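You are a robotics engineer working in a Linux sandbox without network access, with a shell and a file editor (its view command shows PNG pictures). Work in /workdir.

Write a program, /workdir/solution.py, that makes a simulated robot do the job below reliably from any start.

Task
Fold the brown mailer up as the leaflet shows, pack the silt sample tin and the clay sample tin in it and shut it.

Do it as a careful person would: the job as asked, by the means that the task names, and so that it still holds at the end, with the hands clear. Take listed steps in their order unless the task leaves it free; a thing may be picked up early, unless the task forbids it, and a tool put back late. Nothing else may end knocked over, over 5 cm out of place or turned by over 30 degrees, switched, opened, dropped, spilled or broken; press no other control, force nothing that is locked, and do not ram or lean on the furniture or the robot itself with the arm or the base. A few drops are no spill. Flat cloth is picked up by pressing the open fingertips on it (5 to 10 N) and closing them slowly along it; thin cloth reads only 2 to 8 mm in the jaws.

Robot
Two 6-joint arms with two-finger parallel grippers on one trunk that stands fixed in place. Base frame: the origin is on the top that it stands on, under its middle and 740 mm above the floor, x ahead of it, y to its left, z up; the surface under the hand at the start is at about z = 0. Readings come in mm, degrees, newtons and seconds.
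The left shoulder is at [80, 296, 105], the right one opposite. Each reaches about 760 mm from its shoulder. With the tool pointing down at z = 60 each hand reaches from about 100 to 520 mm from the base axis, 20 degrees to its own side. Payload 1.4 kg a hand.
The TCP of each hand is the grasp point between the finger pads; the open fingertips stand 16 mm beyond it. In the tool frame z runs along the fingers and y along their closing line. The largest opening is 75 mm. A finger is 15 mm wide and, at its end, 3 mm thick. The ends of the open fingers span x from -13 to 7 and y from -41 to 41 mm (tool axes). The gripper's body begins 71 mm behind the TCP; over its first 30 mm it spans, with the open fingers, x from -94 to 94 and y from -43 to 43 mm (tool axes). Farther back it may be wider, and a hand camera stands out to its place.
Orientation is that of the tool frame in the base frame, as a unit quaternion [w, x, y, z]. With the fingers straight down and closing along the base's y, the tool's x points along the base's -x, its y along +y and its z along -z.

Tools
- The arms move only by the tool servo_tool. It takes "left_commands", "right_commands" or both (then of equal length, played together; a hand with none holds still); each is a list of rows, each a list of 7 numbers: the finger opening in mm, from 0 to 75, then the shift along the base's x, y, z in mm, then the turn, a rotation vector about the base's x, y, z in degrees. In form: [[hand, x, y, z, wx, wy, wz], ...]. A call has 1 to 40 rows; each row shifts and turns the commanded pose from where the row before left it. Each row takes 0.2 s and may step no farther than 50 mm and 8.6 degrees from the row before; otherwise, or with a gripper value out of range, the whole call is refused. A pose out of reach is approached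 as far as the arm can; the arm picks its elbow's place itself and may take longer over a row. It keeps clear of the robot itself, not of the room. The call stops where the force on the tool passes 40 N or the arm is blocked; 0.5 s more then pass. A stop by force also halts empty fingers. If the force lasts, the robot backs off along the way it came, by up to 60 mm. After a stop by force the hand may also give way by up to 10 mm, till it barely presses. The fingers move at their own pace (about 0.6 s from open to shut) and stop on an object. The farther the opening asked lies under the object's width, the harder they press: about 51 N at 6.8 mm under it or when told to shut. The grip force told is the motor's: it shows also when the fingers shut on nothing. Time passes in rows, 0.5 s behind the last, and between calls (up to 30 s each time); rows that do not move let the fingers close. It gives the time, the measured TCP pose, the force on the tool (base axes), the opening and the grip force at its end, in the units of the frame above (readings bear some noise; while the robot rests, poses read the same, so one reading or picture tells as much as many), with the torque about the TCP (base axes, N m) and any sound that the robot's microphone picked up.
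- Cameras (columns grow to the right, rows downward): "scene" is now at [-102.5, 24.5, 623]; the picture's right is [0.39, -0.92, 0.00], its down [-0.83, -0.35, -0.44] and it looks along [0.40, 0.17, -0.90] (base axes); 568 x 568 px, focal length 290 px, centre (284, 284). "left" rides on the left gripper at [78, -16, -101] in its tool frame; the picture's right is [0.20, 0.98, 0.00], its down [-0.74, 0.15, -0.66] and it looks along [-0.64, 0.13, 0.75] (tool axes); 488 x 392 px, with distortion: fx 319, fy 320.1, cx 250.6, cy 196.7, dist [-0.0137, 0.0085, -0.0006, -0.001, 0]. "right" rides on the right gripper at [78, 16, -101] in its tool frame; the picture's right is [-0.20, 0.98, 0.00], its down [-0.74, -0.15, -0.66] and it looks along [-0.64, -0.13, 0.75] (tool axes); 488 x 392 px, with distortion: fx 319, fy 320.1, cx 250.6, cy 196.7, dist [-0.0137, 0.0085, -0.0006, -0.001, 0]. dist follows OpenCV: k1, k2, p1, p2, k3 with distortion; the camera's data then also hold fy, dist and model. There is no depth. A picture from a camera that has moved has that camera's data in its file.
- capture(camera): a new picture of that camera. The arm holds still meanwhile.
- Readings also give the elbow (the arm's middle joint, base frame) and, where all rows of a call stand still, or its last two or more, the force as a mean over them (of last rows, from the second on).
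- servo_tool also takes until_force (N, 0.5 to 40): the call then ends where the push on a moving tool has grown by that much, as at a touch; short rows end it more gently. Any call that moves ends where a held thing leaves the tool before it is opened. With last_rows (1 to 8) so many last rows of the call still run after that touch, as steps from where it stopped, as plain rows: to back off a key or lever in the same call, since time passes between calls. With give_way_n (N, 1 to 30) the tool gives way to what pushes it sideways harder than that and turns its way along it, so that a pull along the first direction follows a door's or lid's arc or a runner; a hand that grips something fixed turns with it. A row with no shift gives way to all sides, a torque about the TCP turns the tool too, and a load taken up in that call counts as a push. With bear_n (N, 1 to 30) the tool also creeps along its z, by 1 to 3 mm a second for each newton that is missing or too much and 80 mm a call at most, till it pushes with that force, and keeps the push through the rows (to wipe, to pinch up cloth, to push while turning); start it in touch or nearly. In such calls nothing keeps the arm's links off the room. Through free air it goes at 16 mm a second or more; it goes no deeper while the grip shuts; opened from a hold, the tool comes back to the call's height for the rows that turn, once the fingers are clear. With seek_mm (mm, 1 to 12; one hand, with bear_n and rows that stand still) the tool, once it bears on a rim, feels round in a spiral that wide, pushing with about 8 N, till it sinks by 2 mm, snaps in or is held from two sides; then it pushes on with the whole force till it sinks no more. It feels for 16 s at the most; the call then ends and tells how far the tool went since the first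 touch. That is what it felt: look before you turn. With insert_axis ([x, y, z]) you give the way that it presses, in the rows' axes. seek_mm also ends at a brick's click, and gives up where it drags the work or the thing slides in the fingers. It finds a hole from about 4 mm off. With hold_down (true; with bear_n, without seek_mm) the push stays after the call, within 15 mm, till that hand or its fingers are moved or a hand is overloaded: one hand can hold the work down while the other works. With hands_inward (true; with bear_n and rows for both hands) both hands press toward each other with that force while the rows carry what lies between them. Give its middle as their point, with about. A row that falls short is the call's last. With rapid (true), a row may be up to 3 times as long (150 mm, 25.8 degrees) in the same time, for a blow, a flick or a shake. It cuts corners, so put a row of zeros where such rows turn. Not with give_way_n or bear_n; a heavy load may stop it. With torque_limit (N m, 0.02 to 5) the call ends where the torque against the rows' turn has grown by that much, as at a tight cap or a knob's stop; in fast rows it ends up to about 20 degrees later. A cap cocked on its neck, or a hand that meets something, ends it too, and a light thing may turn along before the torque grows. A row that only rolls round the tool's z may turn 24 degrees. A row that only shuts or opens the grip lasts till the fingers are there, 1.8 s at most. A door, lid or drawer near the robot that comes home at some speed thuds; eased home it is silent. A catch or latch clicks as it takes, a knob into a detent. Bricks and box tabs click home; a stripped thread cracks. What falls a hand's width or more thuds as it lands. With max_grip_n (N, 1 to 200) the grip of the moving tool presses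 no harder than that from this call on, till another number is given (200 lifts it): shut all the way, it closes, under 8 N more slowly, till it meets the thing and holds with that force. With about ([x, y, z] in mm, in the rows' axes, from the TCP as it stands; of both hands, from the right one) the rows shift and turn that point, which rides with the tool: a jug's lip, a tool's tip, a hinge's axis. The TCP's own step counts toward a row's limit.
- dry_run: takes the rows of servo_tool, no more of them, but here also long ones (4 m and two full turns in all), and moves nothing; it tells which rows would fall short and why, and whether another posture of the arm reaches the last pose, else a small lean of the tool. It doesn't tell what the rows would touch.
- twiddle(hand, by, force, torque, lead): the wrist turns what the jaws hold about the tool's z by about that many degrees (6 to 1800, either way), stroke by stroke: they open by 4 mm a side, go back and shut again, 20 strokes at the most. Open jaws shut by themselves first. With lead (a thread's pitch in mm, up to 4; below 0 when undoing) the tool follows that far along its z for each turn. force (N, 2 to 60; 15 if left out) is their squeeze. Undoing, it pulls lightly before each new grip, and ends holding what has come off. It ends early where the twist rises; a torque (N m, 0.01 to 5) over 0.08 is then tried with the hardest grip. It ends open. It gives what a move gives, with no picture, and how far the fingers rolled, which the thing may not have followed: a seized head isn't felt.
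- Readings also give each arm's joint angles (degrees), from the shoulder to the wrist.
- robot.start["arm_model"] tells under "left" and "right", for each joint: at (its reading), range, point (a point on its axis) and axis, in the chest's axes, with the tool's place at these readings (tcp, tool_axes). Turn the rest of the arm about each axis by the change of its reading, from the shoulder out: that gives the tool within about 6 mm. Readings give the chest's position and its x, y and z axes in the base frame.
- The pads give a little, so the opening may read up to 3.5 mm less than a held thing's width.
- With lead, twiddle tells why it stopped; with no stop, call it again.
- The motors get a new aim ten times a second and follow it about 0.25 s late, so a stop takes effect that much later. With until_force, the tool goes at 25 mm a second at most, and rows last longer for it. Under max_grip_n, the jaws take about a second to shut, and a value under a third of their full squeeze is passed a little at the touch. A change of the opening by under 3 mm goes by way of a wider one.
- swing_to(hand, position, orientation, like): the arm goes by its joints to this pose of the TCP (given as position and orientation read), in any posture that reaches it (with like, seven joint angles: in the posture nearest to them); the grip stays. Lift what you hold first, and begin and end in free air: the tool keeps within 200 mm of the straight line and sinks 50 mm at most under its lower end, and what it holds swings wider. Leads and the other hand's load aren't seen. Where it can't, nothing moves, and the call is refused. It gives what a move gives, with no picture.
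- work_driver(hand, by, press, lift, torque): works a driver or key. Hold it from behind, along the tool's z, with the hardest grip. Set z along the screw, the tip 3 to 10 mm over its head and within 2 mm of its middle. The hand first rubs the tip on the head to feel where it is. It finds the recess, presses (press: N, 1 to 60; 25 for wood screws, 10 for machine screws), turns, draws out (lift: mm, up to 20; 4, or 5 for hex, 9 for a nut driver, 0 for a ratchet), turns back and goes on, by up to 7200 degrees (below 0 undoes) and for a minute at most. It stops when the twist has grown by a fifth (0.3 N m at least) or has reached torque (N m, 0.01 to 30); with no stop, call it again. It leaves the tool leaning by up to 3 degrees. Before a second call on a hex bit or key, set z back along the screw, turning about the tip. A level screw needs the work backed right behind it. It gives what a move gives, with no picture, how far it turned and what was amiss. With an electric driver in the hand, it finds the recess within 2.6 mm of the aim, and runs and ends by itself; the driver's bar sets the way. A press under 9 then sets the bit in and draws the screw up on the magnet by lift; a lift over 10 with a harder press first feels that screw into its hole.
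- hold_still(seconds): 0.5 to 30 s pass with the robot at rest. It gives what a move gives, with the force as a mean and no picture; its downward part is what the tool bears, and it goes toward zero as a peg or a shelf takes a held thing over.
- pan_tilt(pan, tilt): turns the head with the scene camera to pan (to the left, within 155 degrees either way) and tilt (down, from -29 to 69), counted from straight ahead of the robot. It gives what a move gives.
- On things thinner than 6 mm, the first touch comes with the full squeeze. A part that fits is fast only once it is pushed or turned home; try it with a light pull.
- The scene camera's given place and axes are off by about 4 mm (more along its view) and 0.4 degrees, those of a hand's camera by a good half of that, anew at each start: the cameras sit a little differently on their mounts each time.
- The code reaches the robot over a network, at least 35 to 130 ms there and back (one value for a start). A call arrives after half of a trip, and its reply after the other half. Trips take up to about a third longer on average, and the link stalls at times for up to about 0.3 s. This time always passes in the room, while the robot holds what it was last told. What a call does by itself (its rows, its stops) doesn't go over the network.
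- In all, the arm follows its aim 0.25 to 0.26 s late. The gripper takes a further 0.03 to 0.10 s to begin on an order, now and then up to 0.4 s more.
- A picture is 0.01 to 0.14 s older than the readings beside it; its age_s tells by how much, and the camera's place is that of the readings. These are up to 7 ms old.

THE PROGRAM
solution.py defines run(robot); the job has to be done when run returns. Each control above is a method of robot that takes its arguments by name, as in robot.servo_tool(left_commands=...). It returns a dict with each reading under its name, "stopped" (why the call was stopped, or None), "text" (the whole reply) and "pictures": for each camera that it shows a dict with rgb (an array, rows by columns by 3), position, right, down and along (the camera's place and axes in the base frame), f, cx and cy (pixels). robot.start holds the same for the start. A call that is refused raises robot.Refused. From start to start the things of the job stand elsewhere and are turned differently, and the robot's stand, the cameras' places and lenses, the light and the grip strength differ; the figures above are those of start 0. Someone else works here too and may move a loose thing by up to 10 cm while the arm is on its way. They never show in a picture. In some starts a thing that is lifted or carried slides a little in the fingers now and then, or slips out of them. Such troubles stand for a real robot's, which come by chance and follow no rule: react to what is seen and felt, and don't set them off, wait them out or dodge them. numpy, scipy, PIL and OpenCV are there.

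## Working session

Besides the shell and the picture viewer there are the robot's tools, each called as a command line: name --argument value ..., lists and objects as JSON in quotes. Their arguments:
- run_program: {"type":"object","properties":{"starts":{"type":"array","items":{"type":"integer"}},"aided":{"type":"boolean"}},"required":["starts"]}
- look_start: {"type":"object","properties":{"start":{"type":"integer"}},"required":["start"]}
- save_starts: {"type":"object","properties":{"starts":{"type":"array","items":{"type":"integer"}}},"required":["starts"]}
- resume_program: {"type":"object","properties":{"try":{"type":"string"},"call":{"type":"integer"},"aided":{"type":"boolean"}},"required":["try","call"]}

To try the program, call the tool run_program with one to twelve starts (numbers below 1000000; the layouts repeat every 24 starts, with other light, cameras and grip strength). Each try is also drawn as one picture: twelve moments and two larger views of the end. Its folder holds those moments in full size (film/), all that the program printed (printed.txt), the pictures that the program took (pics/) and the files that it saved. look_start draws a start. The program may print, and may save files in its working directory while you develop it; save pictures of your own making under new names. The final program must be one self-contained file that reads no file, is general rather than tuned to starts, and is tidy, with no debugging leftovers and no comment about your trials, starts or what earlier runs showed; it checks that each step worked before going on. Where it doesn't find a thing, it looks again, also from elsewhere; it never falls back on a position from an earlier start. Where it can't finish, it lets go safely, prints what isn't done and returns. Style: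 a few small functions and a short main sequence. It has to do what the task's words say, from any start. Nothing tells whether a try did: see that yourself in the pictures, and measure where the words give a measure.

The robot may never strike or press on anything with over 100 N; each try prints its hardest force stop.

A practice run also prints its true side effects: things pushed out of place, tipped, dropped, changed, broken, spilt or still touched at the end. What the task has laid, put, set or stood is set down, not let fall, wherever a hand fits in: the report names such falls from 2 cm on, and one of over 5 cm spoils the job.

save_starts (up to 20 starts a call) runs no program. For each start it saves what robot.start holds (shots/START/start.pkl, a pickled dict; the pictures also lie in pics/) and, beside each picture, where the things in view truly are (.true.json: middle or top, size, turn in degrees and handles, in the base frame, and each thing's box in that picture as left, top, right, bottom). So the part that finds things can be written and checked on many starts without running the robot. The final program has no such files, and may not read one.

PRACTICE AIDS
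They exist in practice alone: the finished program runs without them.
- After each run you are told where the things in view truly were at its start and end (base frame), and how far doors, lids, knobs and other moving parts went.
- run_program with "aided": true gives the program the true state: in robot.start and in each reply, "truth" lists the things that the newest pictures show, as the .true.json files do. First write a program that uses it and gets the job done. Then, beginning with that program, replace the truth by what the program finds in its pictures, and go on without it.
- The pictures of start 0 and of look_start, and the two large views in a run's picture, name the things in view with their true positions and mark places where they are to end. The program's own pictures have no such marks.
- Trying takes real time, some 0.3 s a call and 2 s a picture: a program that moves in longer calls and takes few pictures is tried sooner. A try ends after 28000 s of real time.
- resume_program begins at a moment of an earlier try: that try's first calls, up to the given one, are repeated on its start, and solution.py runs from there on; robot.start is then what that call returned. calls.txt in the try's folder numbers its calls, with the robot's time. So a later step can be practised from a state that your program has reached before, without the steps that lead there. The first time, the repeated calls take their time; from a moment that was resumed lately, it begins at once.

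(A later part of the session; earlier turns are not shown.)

```bash
cd /workdir; cat src/f_blank.py
```

```text
# ---------------------------------------------------------------- getting to know the place

CELL = 10
GROUND = np.stack(np.meshgrid(np.arange(-400, 801, CELL), np.arange(-800, 801, CELL), [0.], indexing='ij'), -1)[:, :, 0]


def on_ground(layer, points, coarse=1):
    cells = np.rint((points[..., :2] - GROUND[0, 0, :2]) / (CELL * coarse)).astype(int)
    return layer[np.clip(cells[..., 0], 0, layer.shape[0] - 1), np.clip(cells[..., 1], 0, layer.shape[1] - 1)]


def table_map(picture, mailer):
    """How far each cell of the ground is inside the table: the smooth, bright surface round the blank."""
    pixels = picture.project(GROUND)
    light = np.log(picture.sample(cv2.medianBlur(picture.rgb.sum(2), 5), pixels) + .01)
    apart = mailer.distance(GROUND)
    seen = (picture.sample(picture.clear, pixels) > .5) & (apart > 12)
    near = seen & (apart < 50)
    smooth = cv2.morphologyEx(light, cv2.MORPH_GRADIENT, np.ones((2, 2))) < .07
    alike = seen & smooth & (np.abs(light - np.median(light[near]) + .05) < .4)
    patches = cv2.connectedComponents(alike.astype(np.uint8), connectivity=4)[1]
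    table = np.isin(patches, patches[near & alike]) | (apart < 5)
    nearest = distance_transform_edt(~(seen | table), return_distances=False, return_indices=True)
    table = cv2.morphologyEx(table[tuple(nearest)].astype(np.uint8), cv2.MORPH_CLOSE, np.ones((13, 13)))
    return CELL * distance_transform_edt(cv2.medianBlur(table, 11))


def widen_span(job, places):
    """Where things lie far out on the table, there is room beyond them."""
    for hand in SIDE:
        job.span[hand] = np.max([job.span[hand], *(outwards(hand, place) * (2, 3) - (300, 765) for place in places)], 0)


def note_tins(job, picture):
    """Takes the tins that the picture shows in place of the nearest known ones, and gives them."""
    seen = find_tins(picture)
    apart = [(min([FAR] + [norm(foot - other) for other in seen]), foot) for foot in job.tins]
    job.tins = (seen + [foot for distance, foot in sorted(apart, key=lambda a: -a[0]) if distance > 45])[:2]
    widen_span(job, seen)
    return seen


def survey(job):
    """Finds the leaflet, the blank and the table with the head's camera."""
    rig = job.rig
    first = rig.robot.start['pictures']['scene']
    job.leaflet = find_leaflet(rig.picture('scene', None, first)[0])
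    note_tins(job, rig.picture('scene', job.leaflet, first)[0])
    job.park(*SIDE)
    best = 0
    for pan, tilt in ((0, 64), (-40, 60), (40, 60), (130, 69), (-130, 69)):
        rig.call('pan_tilt', pan=pan, tilt=tilt)
        job.leaflet = job.leaflet or find_leaflet(job.picture('scene'))
        picture = job.picture('scene')
        mailer = search_pose(picture, Mailer({'x': 150}), 450, range(0, 360, 6))
        mailer, edges, share = fit_outline(picture, mailer, {'x': 20, 'y': 20, 'yaw': 10}, (6, 4, 3, 2))
        if share > .5 and len(edges.pixels) > best:
            best, job.mailer = len(edges.pixels), mailer
            job.table = table_map(picture, mailer) if job.table is None else job.table
        if job.leaflet and job.mailer:
            break
    if pan:
        rig.call('pan_tilt', pan=0, tilt=64)
    if not job.mailer:
        raise Trouble('the blank is not seen')
    widen_span(job, job.mailer.frame.out(EDGE_POINT))


def viewpoints(job, hand, targets, distances):
    """Postures, with ample room round the hand, in which its camera looks at the targets; and the camera's frames."""
    count, mount = len(targets), job.rig.mounts[hand]
    R = (rot(Z, job.random.uniform(0, 360, count)) @ rot(Y, job.random.uniform(130, 180, count))
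         @ rot(Z, job.random.uniform(0, 360, count)))
    eyes = targets - R[..., 2] * job.random.uniform(*distances, (count, 1))
    axes = R @ mount.R.T
    q = job.rig.posture_for(hand, eyes + axes @ (TIP - mount.p), axes)
    good = np.flatnonzero((spare(q) > 8) & (np.abs(q[:, 4] - 90) < 60))
    gaps = job.gaps(hand, q[good], job.rig.gap[hand])[1]
    good = good[((gaps - ROOM_IN_TRANSIT).min(1) > [16, 15, 35, 35, 25, 25, 10]).all(1)]
    return q[good], [Frame(eyes[k], R[k]) for k in good]


def spread_views(job, hand, count):
    """Postures that show much of the blank's outline and are as unlike each other and earlier ones as can be."""
    targets = job.mailer.frame.out(job.random.uniform((-70, -30, 0), (70, 140, 0), (2500, 3)))
    q, cameras = viewpoints(job, hand, targets, (200, 330))
    lens, outline = job.rig.lenses[hand], job.mailer.place(EDGE_POINT, EDGE_PANEL)[::9]
    size = np.array(lens.clear.shape[::-1])
    shown = np.array([(np.abs(lens.project(outline, camera) / size - .5) < .48).all(1).mean() for camera in cameras])
    q = q[shown > min(.55, np.percentile(shown, 60))]
    used = [posture(hand, s.tool_read.p, s.tool_read.R) for s in job.sightings if s.camera == hand] or [PARK]
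    chosen = []
    for _ in range(count):
        chosen.append(q[norm((q[:, None] - np.array(used + chosen)) * [1.5, 1.5, 1.5, 1, 1, .6]).min(1).argmax()])
    tour = [job.rig.q(hand)]
    while chosen:
        tour.append(chosen.pop(int(np.abs(np.array(chosen) - tour[-1]).max(1).argmin())))
    return tour[1:]


def sighting(job, camera):
    picture, read = job.rig.picture(camera, job.leaflet)
    edges = blank_edges(picture, job.mailer)
    return [Sighting(camera, picture, read, camera in SIDE and job.rig.read(camera), edges, len(job.lies))] if edges else []


def touch_blank(job, hand):
    spots = job.mailer.frame.out(np.array([(0, v, CARD) for v in range(-70, 221, 40)] + [(u, 0, CARD) for u in (-170, 170)]))
    found = job.best_of([(hand, abs(norm(spot - arm_base(hand)) - 230) / 10,
                          [Way(spot + Z * z, aim(0, 0, roll)) for z in (45, 0)]) for spot in spots for roll in range(0, 360, 30)],
                        alone=True)
    if found:
        with suppress(NoWay):
            job.reach(hand, found[1][0])
            job.rig.land(hand, found[1][1])
            job.lift(hand)
        job.park(hand)


def refit(job):
    job.rig.errors, job.lies = calibrate(job.sightings, job.lies, job.rig.touches)
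    job.mailer = job.lies[-1]
    job.look()


def learn_errors(job, views=7):
    """Works out how far the arms and cameras are from their readings by looking at the flat blank from many postures
    and by touching it."""
    for hand in SIDE:
        for _ in range(3):
            job.look()
            lie, seen = job.mailer, sighting(job, 'scene')
            for q in spread_views(job, hand, views):
                with suppress(NoWay):
                    job.travel(hand, q)
                    seen += sighting(job, hand)
            job.park(hand)
            job.look()
            if len(seen) > views - 2 and norm(job.mailer.frame.p - lie.frame.p) < 3:
                break
        else:
            raise Trouble(f'the {hand} camera does not make out the blank')
        job.sightings += seen
        job.lies.append(lie)
    refit(job)
    for hand in SIDE:
        touch_blank(job, hand)
    refit(job)


# ---------------------------------------------------------------- the tins

GRIP_HEIGHT = 6


def holds_tin(job, hand):
    return job.rig.gap[hand] == 0 and job.rig.opening(hand) > 35


def search_tins(job, *likely):
    """Looks with the head's camera and then, till both tins are known, with the hands' at the likely spots and all round."""
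    note_tins(job, job.picture('scene'))
    around = [vec(x, y * s, 0) for x, y in ((60, 130), (130, 470), (300, 200), (340, 440), (480, 480)) for s in (1, -1)]
    for spot in (*likely, *around):
        if len(job.tins) == 2:
            return
        hand = 'left' if spot[1] > 0 else 'right'
        job.park(OTHER[hand])
        q, _ = viewpoints(job, hand, np.tile(spot, (1500, 1)), (230, 300))
        for goal in q[np.argsort(np.abs(q - job.rig.q(hand)).max(1))[:3]]:
            with suppress(NoWay):
                job.travel(hand, goal)
                note_tins(job, job.picture(hand))
                break
    if len(job.tins) < 2:
        raise Trouble('a sample tin is not seen')


def grip_options(hand, foot, leans=()):
    """Ways to grip a tin that stands here, from straight above or with these leans."""
    turned = [(0, aim(0, 0, roll)) for roll in range(0, 360, 10)]
    turned += [(lean, aim(azimuth, lean, roll)) for lean in leans for azimuth in range(0, 360, 10) for roll in (0, 180)]
    grips = [(lean, Way(foot + Z * GRIP_HEIGHT, axes, 75)) for lean, axes in turned]
    return [(hand, 2 * lean, [grip.moved(grip.axes[:, 2] * -60), grip]) for lean, grip in grips]


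def pick_up(job, hand, ways):
    """Grips the tin at the last waypoint and lifts it off the table. False if it is elsewhere or does not stay in the fingers."""
    rig, foot = job.rig, ways[-1].tip * [1, 1, 0]
    job.park(OTHER[hand])
    job.reach(hand, ways[0])
    job.tins = [other for other in job.tins if norm(other - foot) > 1]
    shift = min((seen - foot for seen in note_tins(job, job.picture(hand))), key=norm, default=X * FAR)
    if norm(shift) > 12:
        if len(job.tins) < 2:
            search_tins(job, foot)
        return False
    above, grip = (way.moved(shift, step=15) for way in ways)
    rig.follow(hand, [above.moved(grip.axes[:, 2] * 25)])
    if rig.follow(hand, [grip], until_force=22):
        rig.follow(hand, [replace(grip, gap=0, stay=.8), grip.moved(Z * 25, gap=0, step=12)])
        if holds_tin(job, hand):
            job.tins = [other for other in job.tins if norm(other - foot) > 20]
            return True
    rig.follow(hand, [above])
    return False


def set_down(job, hand, down, gap):
    """Lowers the held tin to the waypoint, or till it stands, and opens the fingers."""
    rig = job.rig
    rig.follow(hand, [down.moved(Z * 18, gap=0, step=20)])
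    if not rig.follow(hand, [replace(down, gap=0, step=4)], until_force=20):
        down = rig.here(hand)
    rig.follow(hand, [replace(down, gap=0, stay=.2), replace(down, gap=gap, stay=.8),
                      down.moved(down.axes[:, 2] * -70, gap=gap, step=20)])


def rest_options(job, hand, grip):
    """Ways to set down a tin, held so, out of the way and within easy reach."""
    options = []
    for foot in (vec(x, y * SIDE[hand], 0) for x in (140, 180, 215, 290) for y in (375, 400, 440, 480)):
        if job.mailer.distance(foot) > 70 and all(norm(foot - other) > 105 for other in job.tins):
            sure = on_ground(job.table, foot) > 50
            cost = norm(foot - vec(215, 400 * SIDE[hand], 0)) / 20 if sure else norm(foot - arm_base(hand))
            for turn in range(0, 360, 15):
                down = Way(foot + Z * GRIP_HEIGHT, rot(Z, turn) @ grip.axes, 75)
                options.append((hand, cost + abs(wrap(turn)) / 60, [down.moved(Z * 25), down]))
    return options


def move_aside(job, foot):
    """Makes one try at standing the tin beside an arm."""
    for hand in sorted(SIDE, key=lambda h: norm(foot - arm_base(h))):
        taking = job.best_of(grip_options(hand, foot, (10, 20, 35)))
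        leaving = taking and job.best_of(rest_options(job, hand, taking[1][-1]))
        if leaving:
            break
    else:
        raise Trouble('a sample tin cannot be moved aside')
    if pick_up(job, *taking):
        above, down = leaving[1]
        job.reach(hand, replace(above, gap=0))
        if holds_tin(job, hand):
            set_down(job, hand, down, 75)
            job.tins.append(down.tip * [1, 1, 0])
        job.park(hand)


def clear_table(job):
    """Finds both tins and moves those that stand where the mailer is to be folded."""
    for _ in range(12):
        search_tins(job)
        foot = min(job.tins, key=lambda foot: abs(foot[1]))
        if abs(foot[1]) > 350:
            return job.park(*SIDE)
        move_aside(job, foot)
    raise Trouble('a sample tin does not stay in the fingers')


# ---------------------------------------------------------------- the leaflet

WORK_MIDDLE = vec(250, 0, 0)


def leaflet_grips(frames):
    """Ways to grip a side edge of the leaflet where it stands in each of these frames."""
    options = []
    for hand, end, height, tilt, roll in product(SIDE, (-1, 1), (190, 225, 260), (0, 15), (0, 180)):
        axes = SHEET.R @ rot(Z, end * tilt) @ rot(Y, -90 * end) @ rot(Z, 90 + roll)
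        grip = Way(SHEET.out(vec(188 * end, height, -1)), axes, 56, step=12)
        options.append((hand, 0, [way.placed(frame) for frame in frames for way in (grip.moved(axes[:, 2] * -60), grip)]))
    return options


def slide_leaflet(job, goal):
    """Takes the leaflet by a side edge and slides it to the goal."""
    rig = job.rig
    for _ in range(4):
        job.park(*SIDE)
        leaflet = find_leaflet(rig.picture('scene')[0]) or job.leaflet
        job.leaflet = None
        found = job.best_of(leaflet_grips((leaflet, goal)))
        job.leaflet = leaflet
        if norm(leaflet.p - goal.p) < 20:
            return
        if not found:
            break
        hand, (before, grip, after, there) = found
        job.reach(hand, before)
        rig.follow(hand, [grip, replace(grip, gap=0, stay=1)])
        if .8 < rig.opening(hand) < 8:
            rig.follow(hand, [replace(there, gap=0, step=8, stay=.4)])
            job.leaflet, grip, before = goal, there, after
        rig.follow(hand, [replace(grip, stay=.8), before])
    raise Trouble('the leaflet does not slide')


def make_room(job):
    """Slides the leaflet along its length if it stands where the mailer is to be folded."""
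    if job.leaflet and leaflet_distance(job.leaflet, WORK_MIDDLE) < 120:
        home = job.leaflet_home = job.leaflet_home or job.leaflet
        slid = (Frame(home.out(X * length), home.R) for length in sorted(range(-500, 501, 10), key=abs))
        slide_leaflet(job, next(frame for frame in slid if leaflet_distance(frame, WORK_MIDDLE) > 195))


# ---------------------------------------------------------------- sliding the flat blank

FRICTION_MIDDLE, FRICTION_RADIUS = vec(0, 51.5, 0), 132
PUSH_LEAN, PUSH_RUN_UP, PUSH_LAG = 18, 13, 5


def push_table():
    """Every push on an edge, in the blank's frame: the fingertip's path, and the blank's shift and turn along it."""
    right = [(202, -24, 180), (202, 0, 180), (202, 24, 180), (178, 49.3, -90), (178, -49.3, 90), (160, 50, -90),
             (160, -50, 90), (133, 77, 180), (133, -77, 180), (114, 143, 146), (120, 169, 180), (102, 194, -114),
             (30, 262, -90), (30, -108.5, 90), (68, -108.5, 90)]
    paths, shifts, turns = [], [], []
    for u, v, inward in right + [(-u, v, 180 - inward) for u, v, inward in right] + [(0, 262, -90)]:
        for slant in (-10, 0, 10):
            point, force = vec(u, v, 0), heading(inward + slant)
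            spin = np.cross(point - FRICTION_MIDDLE, force)[2] / FRICTION_RADIUS ** 2
            speed = norm(force + spin * np.cross(Z, point - FRICTION_MIDDLE))
            for length in (14, 22, 32, 45, 65, 90, 115, 145):
                travel = np.linspace(0, length, 7) / speed
                turn = np.degrees(spin * travel)
                shift = rot(Z, turn / 2) @ (force - spin * np.cross(Z, FRICTION_MIDDLE))
                shift *= (travel * np.sinc(turn / 360))[:, None]
                path = shift + rot(Z, turn) @ (point + PUSH_LAG * heading(inward))
                paths.append(np.r_[[point - PUSH_RUN_UP * heading(inward)], path])
                shifts.append(shift)
                turns.append(turn)
    return np.array(paths), np.array(shifts), np.array(turns)


PUSH_PATH, PUSH_SHIFT, PUSH_TURN = push_table()
PUSH_COST = 1 + norm(PUSH_PATH[:, -1] - PUSH_PATH[:, 1]) / 60


def push_axes(azimuth, roll):
    """The fingers trail, so that the arm's give lifts them rather than digs them in."""
    return aim(azimuth, PUSH_LEAN, roll) @ rot(Y, -14)


def reach_map(job):
    """For cells of the ground and twelve directions, one bit for each hand and roll that can push there."""
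    cells = GROUND[::3, ::3]
    bits = np.zeros((*cells.shape[:2], 12), int)
    for first, hand in zip((0, 12), SIDE):
        near = (np.abs(norm(cells - arm_base(hand)) - 360) < 235) & (cells[..., 0] > -130) & (cells[..., 0] < 520)
        for direction, roll in np.ndindex(12, 12):
            free = job.ease(hand, cells[near], push_axes(30 * direction, 30 * roll), alone=True) > 8
            bits[near, direction] |= free << (first + roll)
    return bits


def plan_push(job, bits, goal, slack, inside):
    """The first of the fewest and shortest pushes found that bring the blank to the goal (x, y, yaw); None if none are.

    A beam search, in which the blank's middle stays so far inside the table."""
    outline = EDGE_POINT[::12]
    room = np.min([norm(GROUND - foot) - TIN_RADIUS for foot in job.tins]
                  + [leaflet_distance(job.leaflet, GROUND) if job.leaflet else GROUND[..., 2] + FAR], 0)
    least = min(15, on_ground(room, job.mailer.frame.out(outline)).min() - 3)
    poses, costs, firsts, visited, best = job.mailer.pose[None], np.zeros(1), None, set(), (FAR, None)
    for _ in range(14):
        R, places = rot(Z, poses[:, 2]), poses * [1, 1, 0]
        paths = PUSH_PATH[:, [0, 4, 7]] @ np.swapaxes(R, 1, 2)[:, None] + places[:, None, None]
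        shared = np.bitwise_and.reduce(on_ground(bits, paths, 3), axis=2)
        direction = np.rint(bearing(paths[:, :, 2] - paths[:, :, 0]) / 30).astype(int)[..., None] + [-1, 0, 1]
        able = np.take_along_axis(shared, direction % 12, 2).any(2) & (on_ground(job.table, paths) > 20).all(2)
        able &= (on_ground(room, paths) > 15).all(2)
        if firsts is None:
            able[:, job.barred] = False
        parent, push = np.nonzero(able)
        after = places[parent] + apply(R[parent], PUSH_SHIFT[push, -1]) + (poses[parent, 2] + PUSH_TURN[push, -1])[:, None] * Z
        middle = after * [1, 1, 0] + rot(Z, after[:, 2]) @ FRICTION_MIDDLE
        miss = np.abs(pose_misses(after, goal) / slack).max(1)
        away = norm(middle - np.r_[goal[:2], 0] - rot(Z, goal[2]) @ FRICTION_MIDDLE) / 35
        costs, firsts = costs[parent] + PUSH_COST[push], push if firsts is None else firsts[parent]
        totals = costs + np.where(miss < .7, 2 * miss, 2 + away + np.abs(wrap(after[:, 2] - goal[2])) / 10)
        order = np.flatnonzero((totals < best[0]) & (on_ground(job.table, middle) >= inside))
        order = order[np.argsort(totals[order])[:6000]]
        stages = rot(Z, poses[parent[order], 2:] + PUSH_TURN[push[order]][:, 2::2])
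        swept = (outline @ np.swapaxes(stages, 2, 3) + places[parent[order], None, None]
                 + (PUSH_SHIFT[push[order]][:, 2::2] @ np.swapaxes(R[parent[order]], 1, 2))[:, :, None])
        kept = []
        for k in order[on_ground(room, swept).min((1, 2)) >= least]:
            key = tuple(np.rint(after[k] / [20, 20, 8]))
            if miss[k] < .7:
                best = min(best, (totals[k], firsts[k]))
            elif key not in visited and len(kept) < 250:
                visited.add(key)
                kept.append(k)
        if not kept:
            break
        poses, costs, firsts = after[kept], costs[kept], firsts[kept]
    return best[1]


def push_blank(job, push):
    """Makes one of the table's pushes. False if no hand can, or there is no table to start from."""
    path, frame = PUSH_PATH[push], job.mailer.frame
    along = heading(bearing(path[-1] - path[1]))
    options = [(hand, abs(turn) / 5, [Way(tip, push_axes(bearing(along) + turn, roll)).placed(frame)
                                      for tip in (path[0] + Z * 45, path[0], path[4], path[-1], path[-1] + Z * 45)])
               for hand in SIDE for turn in range(-45, 46, 15) for roll in range(0, 360, 15)]
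    found = job.best_of(options, alone=True)
    if not found:
        return False
    hand, (above, start, *_) = found
    job.park(OTHER[hand])
    try:
        job.reach(hand, above)
        job.look()
        if norm(job.mailer.frame.out(path[0]) - start.tip) > 5:
            return True
        shift = job.rig.land(hand, start)
    except NoWay:
        return False
    job.rig.follow(hand, [replace(start, tip=frame.out(tip) + shift - Z * min(5, 1 + 2 * k), step=5,
                                  push=frame.R @ along * 3 - Z * 2) for k, tip in enumerate(path[1:])])
    job.lift(hand)
    x, y, _ = frame.out(PUSH_SHIFT[push, -1])
    job.mailer = job.mailer.at((x, y, wrap(job.mailer['yaw'] + PUSH_TURN[push, -1])))
    job.look()
    return True


def lay_blank(job, leeway=1):
    """Slides the blank, push by push on its edges, to where both hands can work on it."""
    room = leaflet_distance(job.leaflet, np.array([(330, 70, 0), (330, -150, 0)])).min() if job.leaflet else FAR
    depth = np.clip(room - 50, 16, 30)
    goal, slack, bits = (87 + depth / 2, 4, -94.5), vec(depth / 2, 15, 5), None
    for count in range(40):
        if job.mailer.is_near(goal, max(leeway, .6 + count / 25) * slack):
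            return job.park(*SIDE)
        bits = reach_map(job) if bits is None else bits
        plans = (plan_push(job, bits, goal, slack, inside) for inside in (120, 85, 50))
        push = next((push for push in plans if push is not None), None)
        if push is None:
            raise Trouble('no way is found to slide the blank into place')
        job.barred += [other for other, path in enumerate(PUSH_PATH)
                       if norm(path[0] - PUSH_PATH[push, 0]) < 1 and norm(path[-1] - PUSH_PATH[push, -1]) < 25]
        if push_blank(job, push):
            job.barred = []
    raise Trouble('the blank does not slide into place')
```

```bash
cd /workdir; cat src/g_strokes.py; cat src/h_steps.py
```

```text
# ---------------------------------------------------------------- strokes, for the right hand in the mailer's frame

def spoke(out, angle):
    """The direction from a crease along a panel that lay towards the bearing out and is now folded up by the angle."""
    return heading(out) * np.cos(np.radians(angle)) + Z * np.sin(np.radians(angle))


def behind_lid(u, radius, angle, off=4):
    """A place just outside the back wall and lid when they stand at the angle."""
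    return vec(u, 54, 1.5) + spoke(90, angle) * radius + spoke(90, angle - 90) * off


def prise_ways(crease, out, length, roll, squeeze, tilt, end):
    """From the table the fingertips press into a panel's edge and rise, so that friction takes the edge along."""
    def at(angle, sink, push):
        return Way(crease + spoke(out, angle) * length + heading(out) * 2.5 - Z * sink, aim(out, 1 - tilt * angle, roll),
                   0, push, 2, .2)
    return [at(0, 0, (0, 0, 0)).moved(heading(out) * 7), at(0, 2, -squeeze * heading(out))] + [
        at(t, .5, 3 * spoke(out, t + 90) - squeeze * spoke(out, t)) for t in (8, 14, *range(20, end + 1, 5))]


def lid_lift_ways():
    """Lifts the lid and back wall by the rear edge of the raised wing, and holds them past upright."""
    def axes(t):
        return rot(Y, np.interp(t, [0, 45], [12, 25])) @ aim(80, np.interp(t, [0, 45], [8, 0]), 180)

    def edge(t, radius, drop):
        return vec(98, 54, -drop) + spoke(90, t) * radius + spoke(90, t + 90) * 7

    def inwards(t):
        return -.3 * X - .95 * spoke(90, t)
    ways = [Way(edge(0, 159, 7) + Z * z, axes(0), step=step) for z, step in ((45, 15), (10, 15), (0, 6))]
    ways += [Way(edge(0, 146, 6), axes(0), 0, 5 * inwards(0), 3, .2)]
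    ways += [Way(edge(t, 140, drop) + Y * 5, axes(t), 0, push * inwards(t) + 1.3 * spoke(90, t + 90) + Z * 2 * (t < 60), 4, .2)
             for t, push, drop in ((8, 4, 6), (18, 4, 6), (30, 3.6, 6), (42, 2.4, 6), (55, 1.2, 7), (70, 0, 11), (85, 0, 18))]
    return ways + [Way(behind_lid(93, 118, 100, 2), axes(100), 0, 2 * spoke(90, 190), stay=10)] + [
        Way(behind_lid(*place), axes(100), step=10) for place in ((98, 122, 80), (98, 125, 65), (145, 125, 65))]


def lid_scoop_ways(start):
    """Reaches in from the side under the lid, which is raised to the start angle, and holds it past upright."""
    def at(t, u=60, push=2.2, **more):
        axes = aim(*(np.interp(t, [10, 97], ends) for ends in ((-9, 30), (49, 58), (-85, -110))))
        tip = behind_lid(u, 116, t, np.interp(t, [40, 97], [14, 4]))
        return Way(np.maximum(tip, (0, 0, 5)), axes, 0, push * spoke(90, t + 90), **more)
    beside = at(start - 7, 140, 0, step=12)
    return [beside.moved(Z * 40), beside, at(start - 7, push=0), *(at(t) for t in np.linspace(start, 97, 7)[:-1]),
            at(97, stay=10), at(75, push=0, step=10), at(42, push=0, step=10), at(42, 145, 0, step=12)]


def front_ways():
    """Gets under the front wall, which is prised up a little, takes it over and presses it down inside.

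    The fingers rise faster than the wall's edge, which would jam if it had to slide up them."""
    crease, length = vec(-25, -54, 0), 54.5

    def lean(t):
        return np.interp(t, [22, 70, 110], [5, 12, 30])

    def axes(t):
        return aim(-90, lean(t), 90)

    def under(t, drop):
        return crease + spoke(-90, t) * length - Z * (drop - 1) - Y * (2.6 + drop * np.tan(np.radians(10 - lean(t))))

    def behind(t, radius):
        return crease + Z * 1.5 + spoke(-90, t) * radius + spoke(-90, t - 90) * 3.7
    ways = [Way(crease + vec(0, -length - 12, 1), axes(0)), Way(under(22, 20), axes(22), 0, Y * 6, 3, .2)]
    ways += [Way(under(t, drop), axes(t), 0, 3 * spoke(-90, t + 90) - push * spoke(-90, t), 3, .2)
             for t, drop, push in ((36, 18, 9), (52, 15.5, 7), (70, 13, 3.6))]
    ways += [Way(behind(t, radius), axes(t), 0, push * spoke(-90, t + 90), 4, .2)
             for t, radius, push in ((92, 42, 4), (120, 40, 5), (140, 38, 8))]
    upright = aim(-90, 15, 90)
    ways += [Way(behind(115, 44), upright, step=4), Way(behind(125, 44), upright, step=4)]
    ways += [Way(behind(t, 44), upright, 0, push * spoke(-90, t + 90), 2, stay)
             for t, push, stay in ((135, 4, .2), (140, 8, .2), (145, 14, .2), (150, 20, .2), (152, 26, 15))]
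    return ways + [Way(behind(t, radius), upright) for t, radius in ((140, 48), (120, 48), (100, 48), (90, 75))]


def back_ways(start):
    """Takes the lid from the start angle far over the base, so that the back wall springs back to upright."""
    def axes(t):
        return rot(Y, np.interp(t, [90, 130], [25, 18])) @ aim(85, np.interp(t, [46, 100], [3, 5]), 180)

    def under(t, off):
        return behind_lid(76, 148, t, 0) + vec(0, off, -14)
    ways = [Way(under(start, 25) + (45, 0, 20), axes(0)), Way(under(start, 20), axes(0), step=12)]
    ways += [Way(under(t, 5), axes(t), 0, push * spoke(90, t + 90)) for t, push in ((start, 0), (65, 1.5), (85, 2.5))
             if t >= start]
    ways += [Way(behind_lid(u, radius, t), axes(t), 0, push * spoke(90, t + 90))
             for t, radius, u, push in ((100, 126, 71, 2.5), (120, 100, 61, 3), (128, 70, 56, 3), (131, 46, 56, 4))]
    ways += [Way(behind_lid(56, 46, 148), axes(148), 0, 9 * spoke(90, 238), 2, 12)]
    ways += [Way(behind_lid(u, radius, t, 5), axes(t), step=8)
             for t, radius, u in ((135, 50, 56), (122, 100, 66), (102, 126, 76), (78, 135, 79))]
    return ways + [Way(behind_lid(145, 135, 78), axes(72), step=15)]


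def upright_ways(start):
    """Pushes the flap from behind till the back wall, which leans outwards at the start angle, is upright."""
    axes = aim(-10, 45, 10)
    first, last = (Way(behind_lid(50, 185, t), axes, step=15) for t in (start - 11, 80))
    return [first.moved((45, 0, 45)), first, Way(behind_lid(50, 185, 93), axes, step=9, stay=1.4), last,
            last.moved((110, 0, 20), step=25)]


def ear_ways(wall, angles, height, first, last, stay):
    """Pushes an ear through the angles; the hand turns from the first (azimuth, lean, roll) to the last."""
    def at(t, off=4.5, push=0, **more):
        ear = Mailer({wall: 87, f'right {wall} ear': t}).panels[f'right {wall} ear']
        axes = aim(*(np.interp(t, [angles[0], angles[-1]], ends) for ends in zip(first, last)))
        return Way(ear.out(vec(119, (54 + height) * (1 if wall == 'back' else -1), 1.5 - off)), axes, 0, ear.R @ Z * push,
                   **more)
    beside, rest = at(angles[0], 15, step=10), angles[-1] * .57
    return [beside.moved(beside.axes[:, 2] * -48), beside,
            *(at(t, push=2, step=5) for t in angles[:-1]), at(angles[-1], push=3, step=5, stay=stay),
            at((angles[-1] + rest) / 2, step=8), at(rest - 14, step=8), at(rest - 14, step=15).moved((25, 0, 30))]


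BACK_EAR_OVER = ear_ways('back', (-46, -23, 0, 25, 50, 72, 95), 22, (50, 20, -90), (-2, 53, -107), 1.4)
BACK_EAR_HOME = ear_ways('back', (44, 66, 90, 113, 136, 158), 25, (-5, 50, 38), (-25, 39, 82), 10)
FRONT_EAR_HOME = ear_ways('front', (-50, -26, -2, 23, 48, 73, 98, 123, 147), 29, (-45, 36, 162), (-2, 31, -36), 10)


def pinched_turn(path, stay_at, stay):
    """Pinches a panel at the first of the path's places and axes, takes it along the path and lets it go."""
    ways = [Way(*place, stay=stay * (k == stay_at)) for k, place in enumerate(path)]
    first, last = ways[0], ways[-1]
    return [first.moved(first.axes[:, 2] * -58, gap=44), replace(first, gap=44, step=12), replace(first, stay=.8),
            *ways[1:], replace(last, gap=24, stay=.4), last.moved(last.axes[:, 2] * -58, gap=24, step=12)]


def wing_back_ways():
    """Flattens the wing that was prised up, as it would be in the side wall's way."""
    return pinched_turn([(vec(77, 54, 118) + heading(-t) * 20, aim(-t, 45, 0)) for t in (22, 3, -16, -35, -19, -3)], 3, 5)


def flap_ways():
    def at(t):
        return vec(54, 54, 56.4) + rot(X, -t / 10.8) @ Z * 104.7 + rot(X, t) @ Z * 24, rot(X, t) @ aim(0, 90, 0)
    return pinched_turn([at(t) for t in (*np.linspace(0, 108, 6), 65)], 5, 7)


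def wing_ways():
    """One finger sweeps the wing round to the inside of the lid; then the jaws shut on both."""
    axes = aim(0, 80, 0)

    def sweep(u, v, gap, push=(0, 0), **more):
        return Way(vec(u, v + gap / 2 + 1.5, 106), axes, gap, (*push, 0), **more)

    def squeeze(u, gap, **more):
        return Way(vec(u, 56 - gap / 2, 106), axes, gap, **more)
    return [sweep(150, 84, 54).moved(Z * 15), sweep(106, 84, 54, step=12),
            *(sweep(*place) for place in ((108, 50, 54, (0, -1.5)), (108, 34, 54, (0, -2.5)), (101, 21, 54, (-1, -2)),
                                          (89, 15, 54, (-2, -1)), (74, 19, 54, (-2, 0)), (63, 25, 42, (-2, 1)),
                                          (56, 30, 33, (-1, 1)))),
            squeeze(51, 24, push=-X, stay=.4), squeeze(49, 12, stay=8), squeeze(70, 36, step=8),
            squeeze(125, 44, step=8).moved(Z * 15)]


def front_grip(u, lean):
    """The jaws shut on the upright front wall."""
    return Way(vec(u, -54, 28), aim(0, lean, 0))


def tumble_ways(grip):
    """Rolls the mailer, held by the front wall, onto its side wall and back, which breaks that crease."""
    crease = vec(88.3, 0, 0)
    return [Way(crease + rot(Y, t) @ (grip.tip - crease), rot(Y, t) @ grip.axes, 0, -5 * Z, 8, 5 * (t == 62))
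            for t in (*np.linspace(0, 62, 10)[1:], *np.linspace(62, 0, 8)[1:])]


def lifting(u, z, side, lean, gap, push, step=6):
    """The inner finger is at u and z; the tool leans to the side and to the front."""
    axes = rot(Y, side) @ aim(-90, lean, 0)
    return Way(vec(u, -6, z) + axes[:, 1] * np.sign(axes[0, 1]) * gap / 2, axes, gap, vec(*push), step)


def astride(u, v, z, gap, push=0, step=4, stay=0):
    return Way(vec(u, v, z), aim(-90, 38, 0), gap, -push * Z, step, stay)


# The inner finger lifts the side wall and bends its lining over; from the top if the lining is bent already.
SIDE_UP = [lifting(*place) for place in (
    (213, 50, 22, 15, 0, (0, 0, 0)), (195, 28, 24, 15, 0, (0, 0, 0), 12), (170, 36, 30, 15, 0, (0, 0, 0)),
    (152, 55, 30, 26.5, 0, (-1, 0, 0)), (130, 68, 30, 38, 0, (-2, 0, 0)), (110, 76, 22.5, 38, 14, (-2, 0, 0)),
    (92, 82, 15, 38, 28, (-2, 0, 0)), (74, 82, 7.5, 38, 42, (-2, 0, 0)), (63, 72, 0, 38, 42, (-2, 0, -1)))]
SIDE_UP_AGAIN = [lifting(*place) for place in (
    (125, 95, 30, 38, 56, (0, 0, 0)), (88, 62, 30, 38, 56, (0, 0, 0), 10), (70, 62, 22, 38, 42, (-1, 0, 0)),
    (63, 56, 8, 38, 38, (-1, 0, -1)))]
# The jaws straddle the side wall, fold its lining down inside and close in on both.
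LINING_DOWN = [astride(84, -6, 52, 42, 3, stay=.4), astride(82, -6, 36, 42, 3), astride(78, 0, 22, 40, 1),
               astride(76, 0, 11, 38, stay=.4), astride(78, 0, 11, 27, step=10, stay=.8), astride(80, 0, 14, 21, step=10, stay=.8)]
SIDE_LEAVE = [astride(84, 0, 14, 30, stay=.8), astride(84, -26, 75, 30, step=12)]


def tab_ways(gap):
    """The jaws shut to the gap and draw the lining down, so that its tabs go into their slots."""
    return [astride(82, -2, 17, 15, step=10, stay=.8), astride(84, -4, 23, 12.5, step=10), astride(84, -4, 23, gap, stay=.8),
            astride(84, 3, 9, gap, step=2, stay=.4)]


# The open fingers push the shut mailer by its back wall towards the front.
SHOVE = [Way(vec(0, v, z), aim(-90, 0, 0), 60, step=10) for v, z in ((78, 90), (78, 22), (-10, 22), (5, 22), (5, 90))]


def shut_ways():
    """One finger lies on the lid and the other keeps the flap folded under until it is behind the front wall."""
    def down(angle):
        return rot(X, angle) @ -Z

    def ridge(lid):
        return vec(0, 54, 56.4) - 104.7 * down(lid)

    def axes(tilt, lid):
        return rot(X, tilt) @ aim(0, np.interp(lid, [20, 73], [40, 8]), 0)

    def fork(lid, flap, tilt, gap=None, push=2.5):
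        pad = ridge(lid) + 26 * down(lid + flap - 180) + 1.5 * down(lid + flap - 270)
        gap = gap or (1.5 - (pad - ridge(lid)) @ down(lid + 90)) / (down(tilt + 90) @ down(lid + 90))
        return Way(pad + down(tilt + 90) * gap / 2, axes(tilt, lid), gap, -push * Z)

    def press(lid, tilt, gap, push, stay=0):
        return Way(ridge(lid) + 24 * down(lid) + 1.5 * down(lid + 90) - down(tilt + 90) * gap / 2, axes(tilt, lid), gap,
                   -push * down(lid + 90), stay=stay)
    return [Way(vec(10, 54, 205), axes(0, 0), 50), fork(0, 66, 0, 50, 0), fork(8, 90, 0, 45, 3), fork(15, 112, 0, 36, 4),
            fork(22, 130, 0), fork(35, 135, 10), fork(50, 135, 25), fork(62, 135, 35), replace(fork(73, 135, 42), stay=.6),
            press(73, 38, 45, 2), press(76, 28, 60, 2, .6), press(83, 20, 60, 3), press(90, 15, 60, 8, 10),
            press(90, 15, 60, 0).moved(Z * 8), press(90, 15, 60, 0).moved(Z * 70, step=12)]


# ---------------------------------------------------------------- the steps

def expect(job, angles):
    job.mailer = job.mailer.but(angles)


def check(job, panel, least, angles):
    """Looks which of the angles the panel is at, and makes sure that it is folded far enough."""
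    job.look(**{panel: angles})
    if job.mailer[panel] < least:
        raise Trouble(f'the {panel} panel does not stay folded')


def play_stroke(job, hand, ways):
    job.approach(hand, ways[0])
    job.stroke(hand, ways[1:])


def pin_down(job, tip, axes, push):
    """The left hand presses the blank on the table."""
    pin = Way(tip, axes, 0, push).of('left')
    job.approach('left', pin.moved(Z * 45, push=(0, 0, 0)))
    job.rig.pin('left', *job.placed('left', [pin]))


def prise(job, ways):
    """Gives the shift with which the fingertips met the table."""
    job.approach('right', ways[0].moved(Z * 45))
    shift = job.rig.land('right', *job.placed('right', ways[:1]))
    job.stroke('right', ways[1:], shift)
    return shift


def prise_wing(job):
    """Raises the lid's right wing a little, to lift the lid by."""
    pin_down(job, vec(-48, 150, 3), aim(180, 19, -60), (6, 0, -22))
    ways = prise_ways(vec(77, 168, 0), 0, 43, -90, 10, .35, 50)
    shift = prise(job, ways)
    job.stroke('right', [replace(ways[-1], push=(0, 0, 0), step=8).moved(X * 10), ways[0].moved(Z * 55, step=15)])
    job.lift('left')
    expect(job, {'right wing': 20})
    return shift * Z


def lift_lid(job):
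    """Brings the back wall halfway up, with the lid."""
    if job.mailer['right wing']:
        job.look(**{'back': range(0, 80, 4), 'right wing': range(0, 61, 6)})
    if job.mailer['back'] < 8:
        expect(job, {'back': 0})
        lay_blank(job, leeway=1.7)
    shift = 0 if job.mailer['back'] or job.mailer['right wing'] > 12 else prise_wing(job)
    pin_down(job, vec(-48, 12, 3), aim(230, 23, -35), (2, 2.5, -19))
    ways = lid_scoop_ways(job.mailer['back']) if job.mailer['back'] else lid_lift_ways()
    job.approach('right', ways[0])
    job.stroke('right', ways[1:], shift)
    job.lift('left')
    job.park('right')
    expect(job, {'back': 45, 'right wing': 22})
    check(job, 'back', 33, range(0, 80, 4))


def slide_forward(job, goal=(225, -25, -89)):
    """Makes room in front of the blank. Of each hand one finger pushes the back wall's foot and the other keeps
    the base from tipping."""
    push = Way(vec(74, 29, 7), aim(20, 27, 0), 56)
    clear = push.moved(Y * -11, step=12)
    for _ in range(3):
        if job.mailer['x'] > goal[0] - 12:
            return
        for hand in SIDE:
            job.approach(hand, clear.moved(Z * 40))
        for hand in SIDE:
            job.stroke(hand, [clear, push])
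        poses = np.linspace(job.mailer.pose, goal, int(norm(job.mailer.misses(goal)) / 7) + 2)
        job.rig.play({hand: [(job.rig.command(hand, push.of(hand).placed(job.mailer.at(pose).frame)), push.gap)
                             for pose in poses] for hand in SIDE})
        job.mailer = job.mailer.at(goal).but({'back': 43})
        for hand in SIDE:
            job.stroke(hand, [clear, clear.moved((0, -4, 40), step=15)])
        job.park('right')
        job.look()
    raise Trouble('the blank does not slide forward')


def raise_front(job):
    slide_forward(job)
    pin_down(job, vec(-41, 28, 3), aim(135, 25, 60), (0, -5, -24))
    ways = prise_ways(vec(-25, -54, 0), -90, 54.5, 90, 17, .15, 40)
    while job.mailer['front'] < 20:
        shift = prise(job, ways)
        job.stroke('right', [replace(ways[-1], push=(0, 0, 0), step=8).moved((0, -16, 8)), ways[0].moved((0, -4, 35))])
        expect(job, {'front': job.mailer['front'] + 11})
    job.look()
    expect(job, {'front': 19})
    job.stroke('right', front_ways(), shift * Z)
    job.lift('left', 75)
    job.park(*SIDE)
    expect(job, {'front': 91, 'left front ear': -33, 'right front ear': -33})
    job.look(front=range(0, 111, 10))
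    if job.mailer['front'] < 70:
        expect(job, {'front': 19, 'left front ear': 0, 'right front ear': 0})
        raise Trouble('the front wall does not come up')


def take_hold(job, hand, u, lean):
    """Grips the front wall."""
    grip = front_grip(u, lean)
    for _ in range(3):
        off = 6 if job.mailer['back'] > 70 else 0
        above = grip.moved((22 * np.tan(np.radians(lean)), -off, 55), gap=56)
        job.approach(hand, above)
        job.stroke(hand, [grip.moved(-off * Y, gap=56, step=12), grip.moved(-Y, stay=1)])
        if 1 < job.rig.opening(hand) < 7:
            return grip
        job.let_go(hand, 56)
        job.park(hand)
    raise Trouble('the front wall is not felt in the fingers')


def carry(job, hand, grip, goal, push):
    """Slides the gripped mailer to the goal (x, y, yaw) and holds it down there."""
    job.mailer = job.mailer.at(goal)
    job.stroke(hand, [grip.moved(Z * 2, step=12), replace(grip, push=-push * Z)])
    job.look()


def pose_for(hand, x, y, yaw):
    return (x, y, yaw) if hand == 'right' else (x, -y, -180 - yaw)


def release(job, holder):
    job.park(OTHER[holder])
    job.let_go(holder)
    job.park(holder)


def raise_back(job):
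    carry(job, 'right', take_hold(job, 'right', 25, 0), (162, 10, -90), 5)
    release(job, 'right')
    job.look(back=range(30, 101, 5))
    pin_down(job, vec(-155, 10, 3), aim(180, 20, 90), (0, 2, -24))
    play_stroke(job, 'right', back_ways(min(job.mailer['back'], 80)))
    job.lift('left', 75)
    job.park(*SIDE)
    expect(job, {'back': 90, 'left back ear': -18, 'right back ear': -18})
    check(job, 'back', 80, range(30, 111, 5))


def straighten(job, hand):
    """Makes sure that the back wall is upright."""
    for _ in range(3):
        job.look(back=range(56, 101, 4))
        if job.mailer['back'] > 83:
            return
        play_stroke(job, hand, upright_ways(job.mailer['back']))
        expect(job, {'back': 88})
    raise Trouble('the back wall does not stay upright')


def fold_ears(job, hand):
    holder, back, front = OTHER[hand], f'{hand} back ear', f'{hand} front ear'
    carry(job, holder, take_hold(job, holder, 40, 30), pose_for(hand, 182, 28, -92), 12)
    for ear, ways, angles in ((back, BACK_EAR_OVER, {back: 50}), (back, BACK_EAR_HOME, {back: 92, 'back': 74}),
                              (front, FRONT_EAR_HOME, {front: 90})):
        if job.mailer[ear] < angles[ear]:
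            play_stroke(job, hand, ways)
            expect(job, angles)
    straighten(job, hand)
    if job.mailer[f'{hand} wing'] > 10:
        play_stroke(job, hand, wing_back_ways())
        expect(job, {f'{hand} wing': -3})
    release(job, holder)
    for ear in (back, front):
        check(job, ear, 80, range(-45, 51, 12))


def is_locked(job, hand):
    """Whether both tabs of this side have been heard to click home."""
    return job.rig.clicks >= job.clicks_before.setdefault(hand, job.rig.clicks) + 2


def roll_side_in(job, hand):
    holder, wall, rim, lining = OTHER[hand], f'{hand} wall', f'{hand} rim', f'{hand} lining'
    if job.mailer[wall] < 25 or not job.mailer.is_near(pose_for(hand, 215, 0, -62), (25, 25, 8)):
        grip = take_hold(job, hand, 25, 0)
        carry(job, hand, grip, pose_for(hand, 225, 0, -62), 5)
        if job.mailer[wall] < 25:
            job.stroke(hand, tumble_ways(grip))
            expect(job, {wall: 32})
        job.let_go(hand)
    ways = SIDE_UP_AGAIN if job.mailer[lining] else SIDE_UP
    job.approach(hand, ways[0])
    job.stroke(holder, [replace(take_hold(job, holder, 40, 30), push=-15 * Z)])
    play_stroke(job, hand, ways)
    expect(job, {wall: 52, rim: 55, lining: 63})
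    job.stroke(hand, LINING_DOWN)
    for gap in (9, 8.2, 7.4, 6.6, 5.5):
        if not is_locked(job, hand):
            *ready, draw = tab_ways(gap)
            job.stroke(hand, ready)
            job.stroke(hand, [draw], until_force=28)
    job.rig.follow(hand, [job.rig.here(hand).moved(Z * 3, gap=0, stay=1)])
    job.stroke(hand, SIDE_LEAVE)
    if not is_locked(job, hand):
        raise Trouble(f'the {hand} side wall is not heard to lock')
    release(job, holder)


def lock_side(job, hand):
    try:
        if not is_locked(job, hand):
            roll_side_in(job, hand)
    finally:
        if is_locked(job, hand):
            expect(job, {f'{hand} wall': 90, f'{hand} rim': 81, f'{hand} lining': 99})


def put_in(job, hand, u):
    """Sets the held tin down in the mailer at u."""
    entry = Way(vec(190, -10, 78), aim(0, 0, 0))
    down = Way(vec(-SIDE[hand] * u, -3, GRIP_HEIGHT + CARD), entry.axes)
    job.approach(hand, entry)
    if holds_tin(job, hand):
        job.stroke(hand, [down.moved(Z * 69, step=20)])
        set_down(job, hand, *job.placed(hand, [down]), 56)
        job.stroke(hand, [replace(entry, gap=56, step=25)])
    job.park(hand)


def loose_tins(job):
    return [foot for foot in job.tins if (np.abs(job.mailer.frame.into(foot)) > (70, 40, FAR)).any()]


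def pack_tins(job):
    for _ in range(16):
        job.tins = loose_tins(job)
        job.look()
        search_tins(job, job.mailer.frame.p)
        loose = loose_tins(job)
        if not loose:
            job.tins = []
            return job.park(*SIDE)
        taking = job.best_of([option for hand in SIDE for option in grip_options(hand, loose[0])])
        first = job.mailer.frame.into(min(job.tins, key=lambda foot: norm(foot - job.mailer.frame.p)))[0]
        if not taking:
            move_aside(job, loose[0])
        elif pick_up(job, *taking):
            put_in(job, taking[0], 28 * SIDE[taking[0]] if len(loose) == 2 else first - 56 * np.sign(first))
    raise Trouble('a sample tin does not stay in the fingers')


def fold_lid(job, hand):
    holder = OTHER[hand]
    carry(job, holder, take_hold(job, holder, 40, 30), pose_for(hand, 215, 45, -86), 12)
    for panel, ways, angle in (('flap', flap_ways(), 66), (f'{hand} wing', wing_ways(), 96)):
        if job.mailer[panel] < 45:
            play_stroke(job, hand, ways)
            expect(job, {panel: angle})
    release(job, holder)
    check(job, 'flap', 45, (0, 12))
    check(job, f'{hand} wing', 45, (0, 15, 30))


def shut_lid(job):
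    play_stroke(job, 'right', shut_ways())
    expect(job, {'lid': 90, 'flap': 90})
    job.park('right')
    check(job, 'lid', 85, range(0, 91, 10))


def put_leaflet_back(job):
    if job.leaflet_home:
        if leaflet_distance(job.leaflet_home, job.mailer.place(EDGE_POINT, EDGE_PANEL)).min() < 30:
            play_stroke(job, 'right', SHOVE)
            job.mailer = job.mailer.at(job.mailer.pose - X * 70)
        slide_leaflet(job, job.leaflet_home)


STEPS = (('finding the blank', survey), ('learning the arms', learn_errors), ('moving the tins aside', clear_table),
         ('moving the leaflet aside', make_room), ('laying the blank ready', lay_blank),
         ('learning the arms there', learn_errors),
         ('lifting the lid', lift_lid), ('raising the front wall', raise_front), ('raising the back wall', raise_back),
         ('folding the right ears', fold_ears, 'right'), ('folding the left ears', fold_ears, 'left'),
         ('locking the right side', lock_side, 'right'), ('locking the left side', lock_side, 'left'),
         ('packing the tins', pack_tins),
         ('folding the flap and right wing', fold_lid, 'right'), ('folding the left wing', fold_lid, 'left'),
         ('shutting the lid', shut_lid), ('putting the leaflet back', put_leaflet_back))


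def withdraw(job):
    """Sets down or lets go whatever the hands are at, parks them and looks where the mailer has got to."""
    for hand in SIDE:
        with suppress(Trouble, job.rig.robot.Refused):
            if holds_tin(job, hand):
                here = job.rig.here(hand)
                job.rig.follow(hand, [here.moved(Z * (GRIP_HEIGHT - here.tip[2]))], until_force=10)
            if job.rig.here(hand).tip[2] < 170:
                job.let_go(hand, max(40, job.rig.gap[hand]))
    for hand in (*SIDE, *SIDE):
        with suppress(Trouble, job.rig.robot.Refused):
            job.park(hand)
    if job.mailer:
        with suppress(Trouble):
            job.look()


def persist(job, step, *arguments, tries=5):
    """Does a step, beginning it afresh when it goes wrong."""
    for left in reversed(range(tries)):
        try:
            return step(job, *arguments)
        except (Trouble, job.rig.robot.Refused) as trouble:
            withdraw(job)
            if not left:
                raise Trouble(trouble) from None


def run(robot):
    job = Job(robot)
    for number, (_, *step) in enumerate(STEPS):
        try:
            persist(job, *step)
        except Trouble as trouble:
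            print(f'Stopped because {trouble}. Not done:', ', '.join(name for name, *_ in STEPS[number:]))
            return
    print('The mailer is folded, packed and shut.')
```

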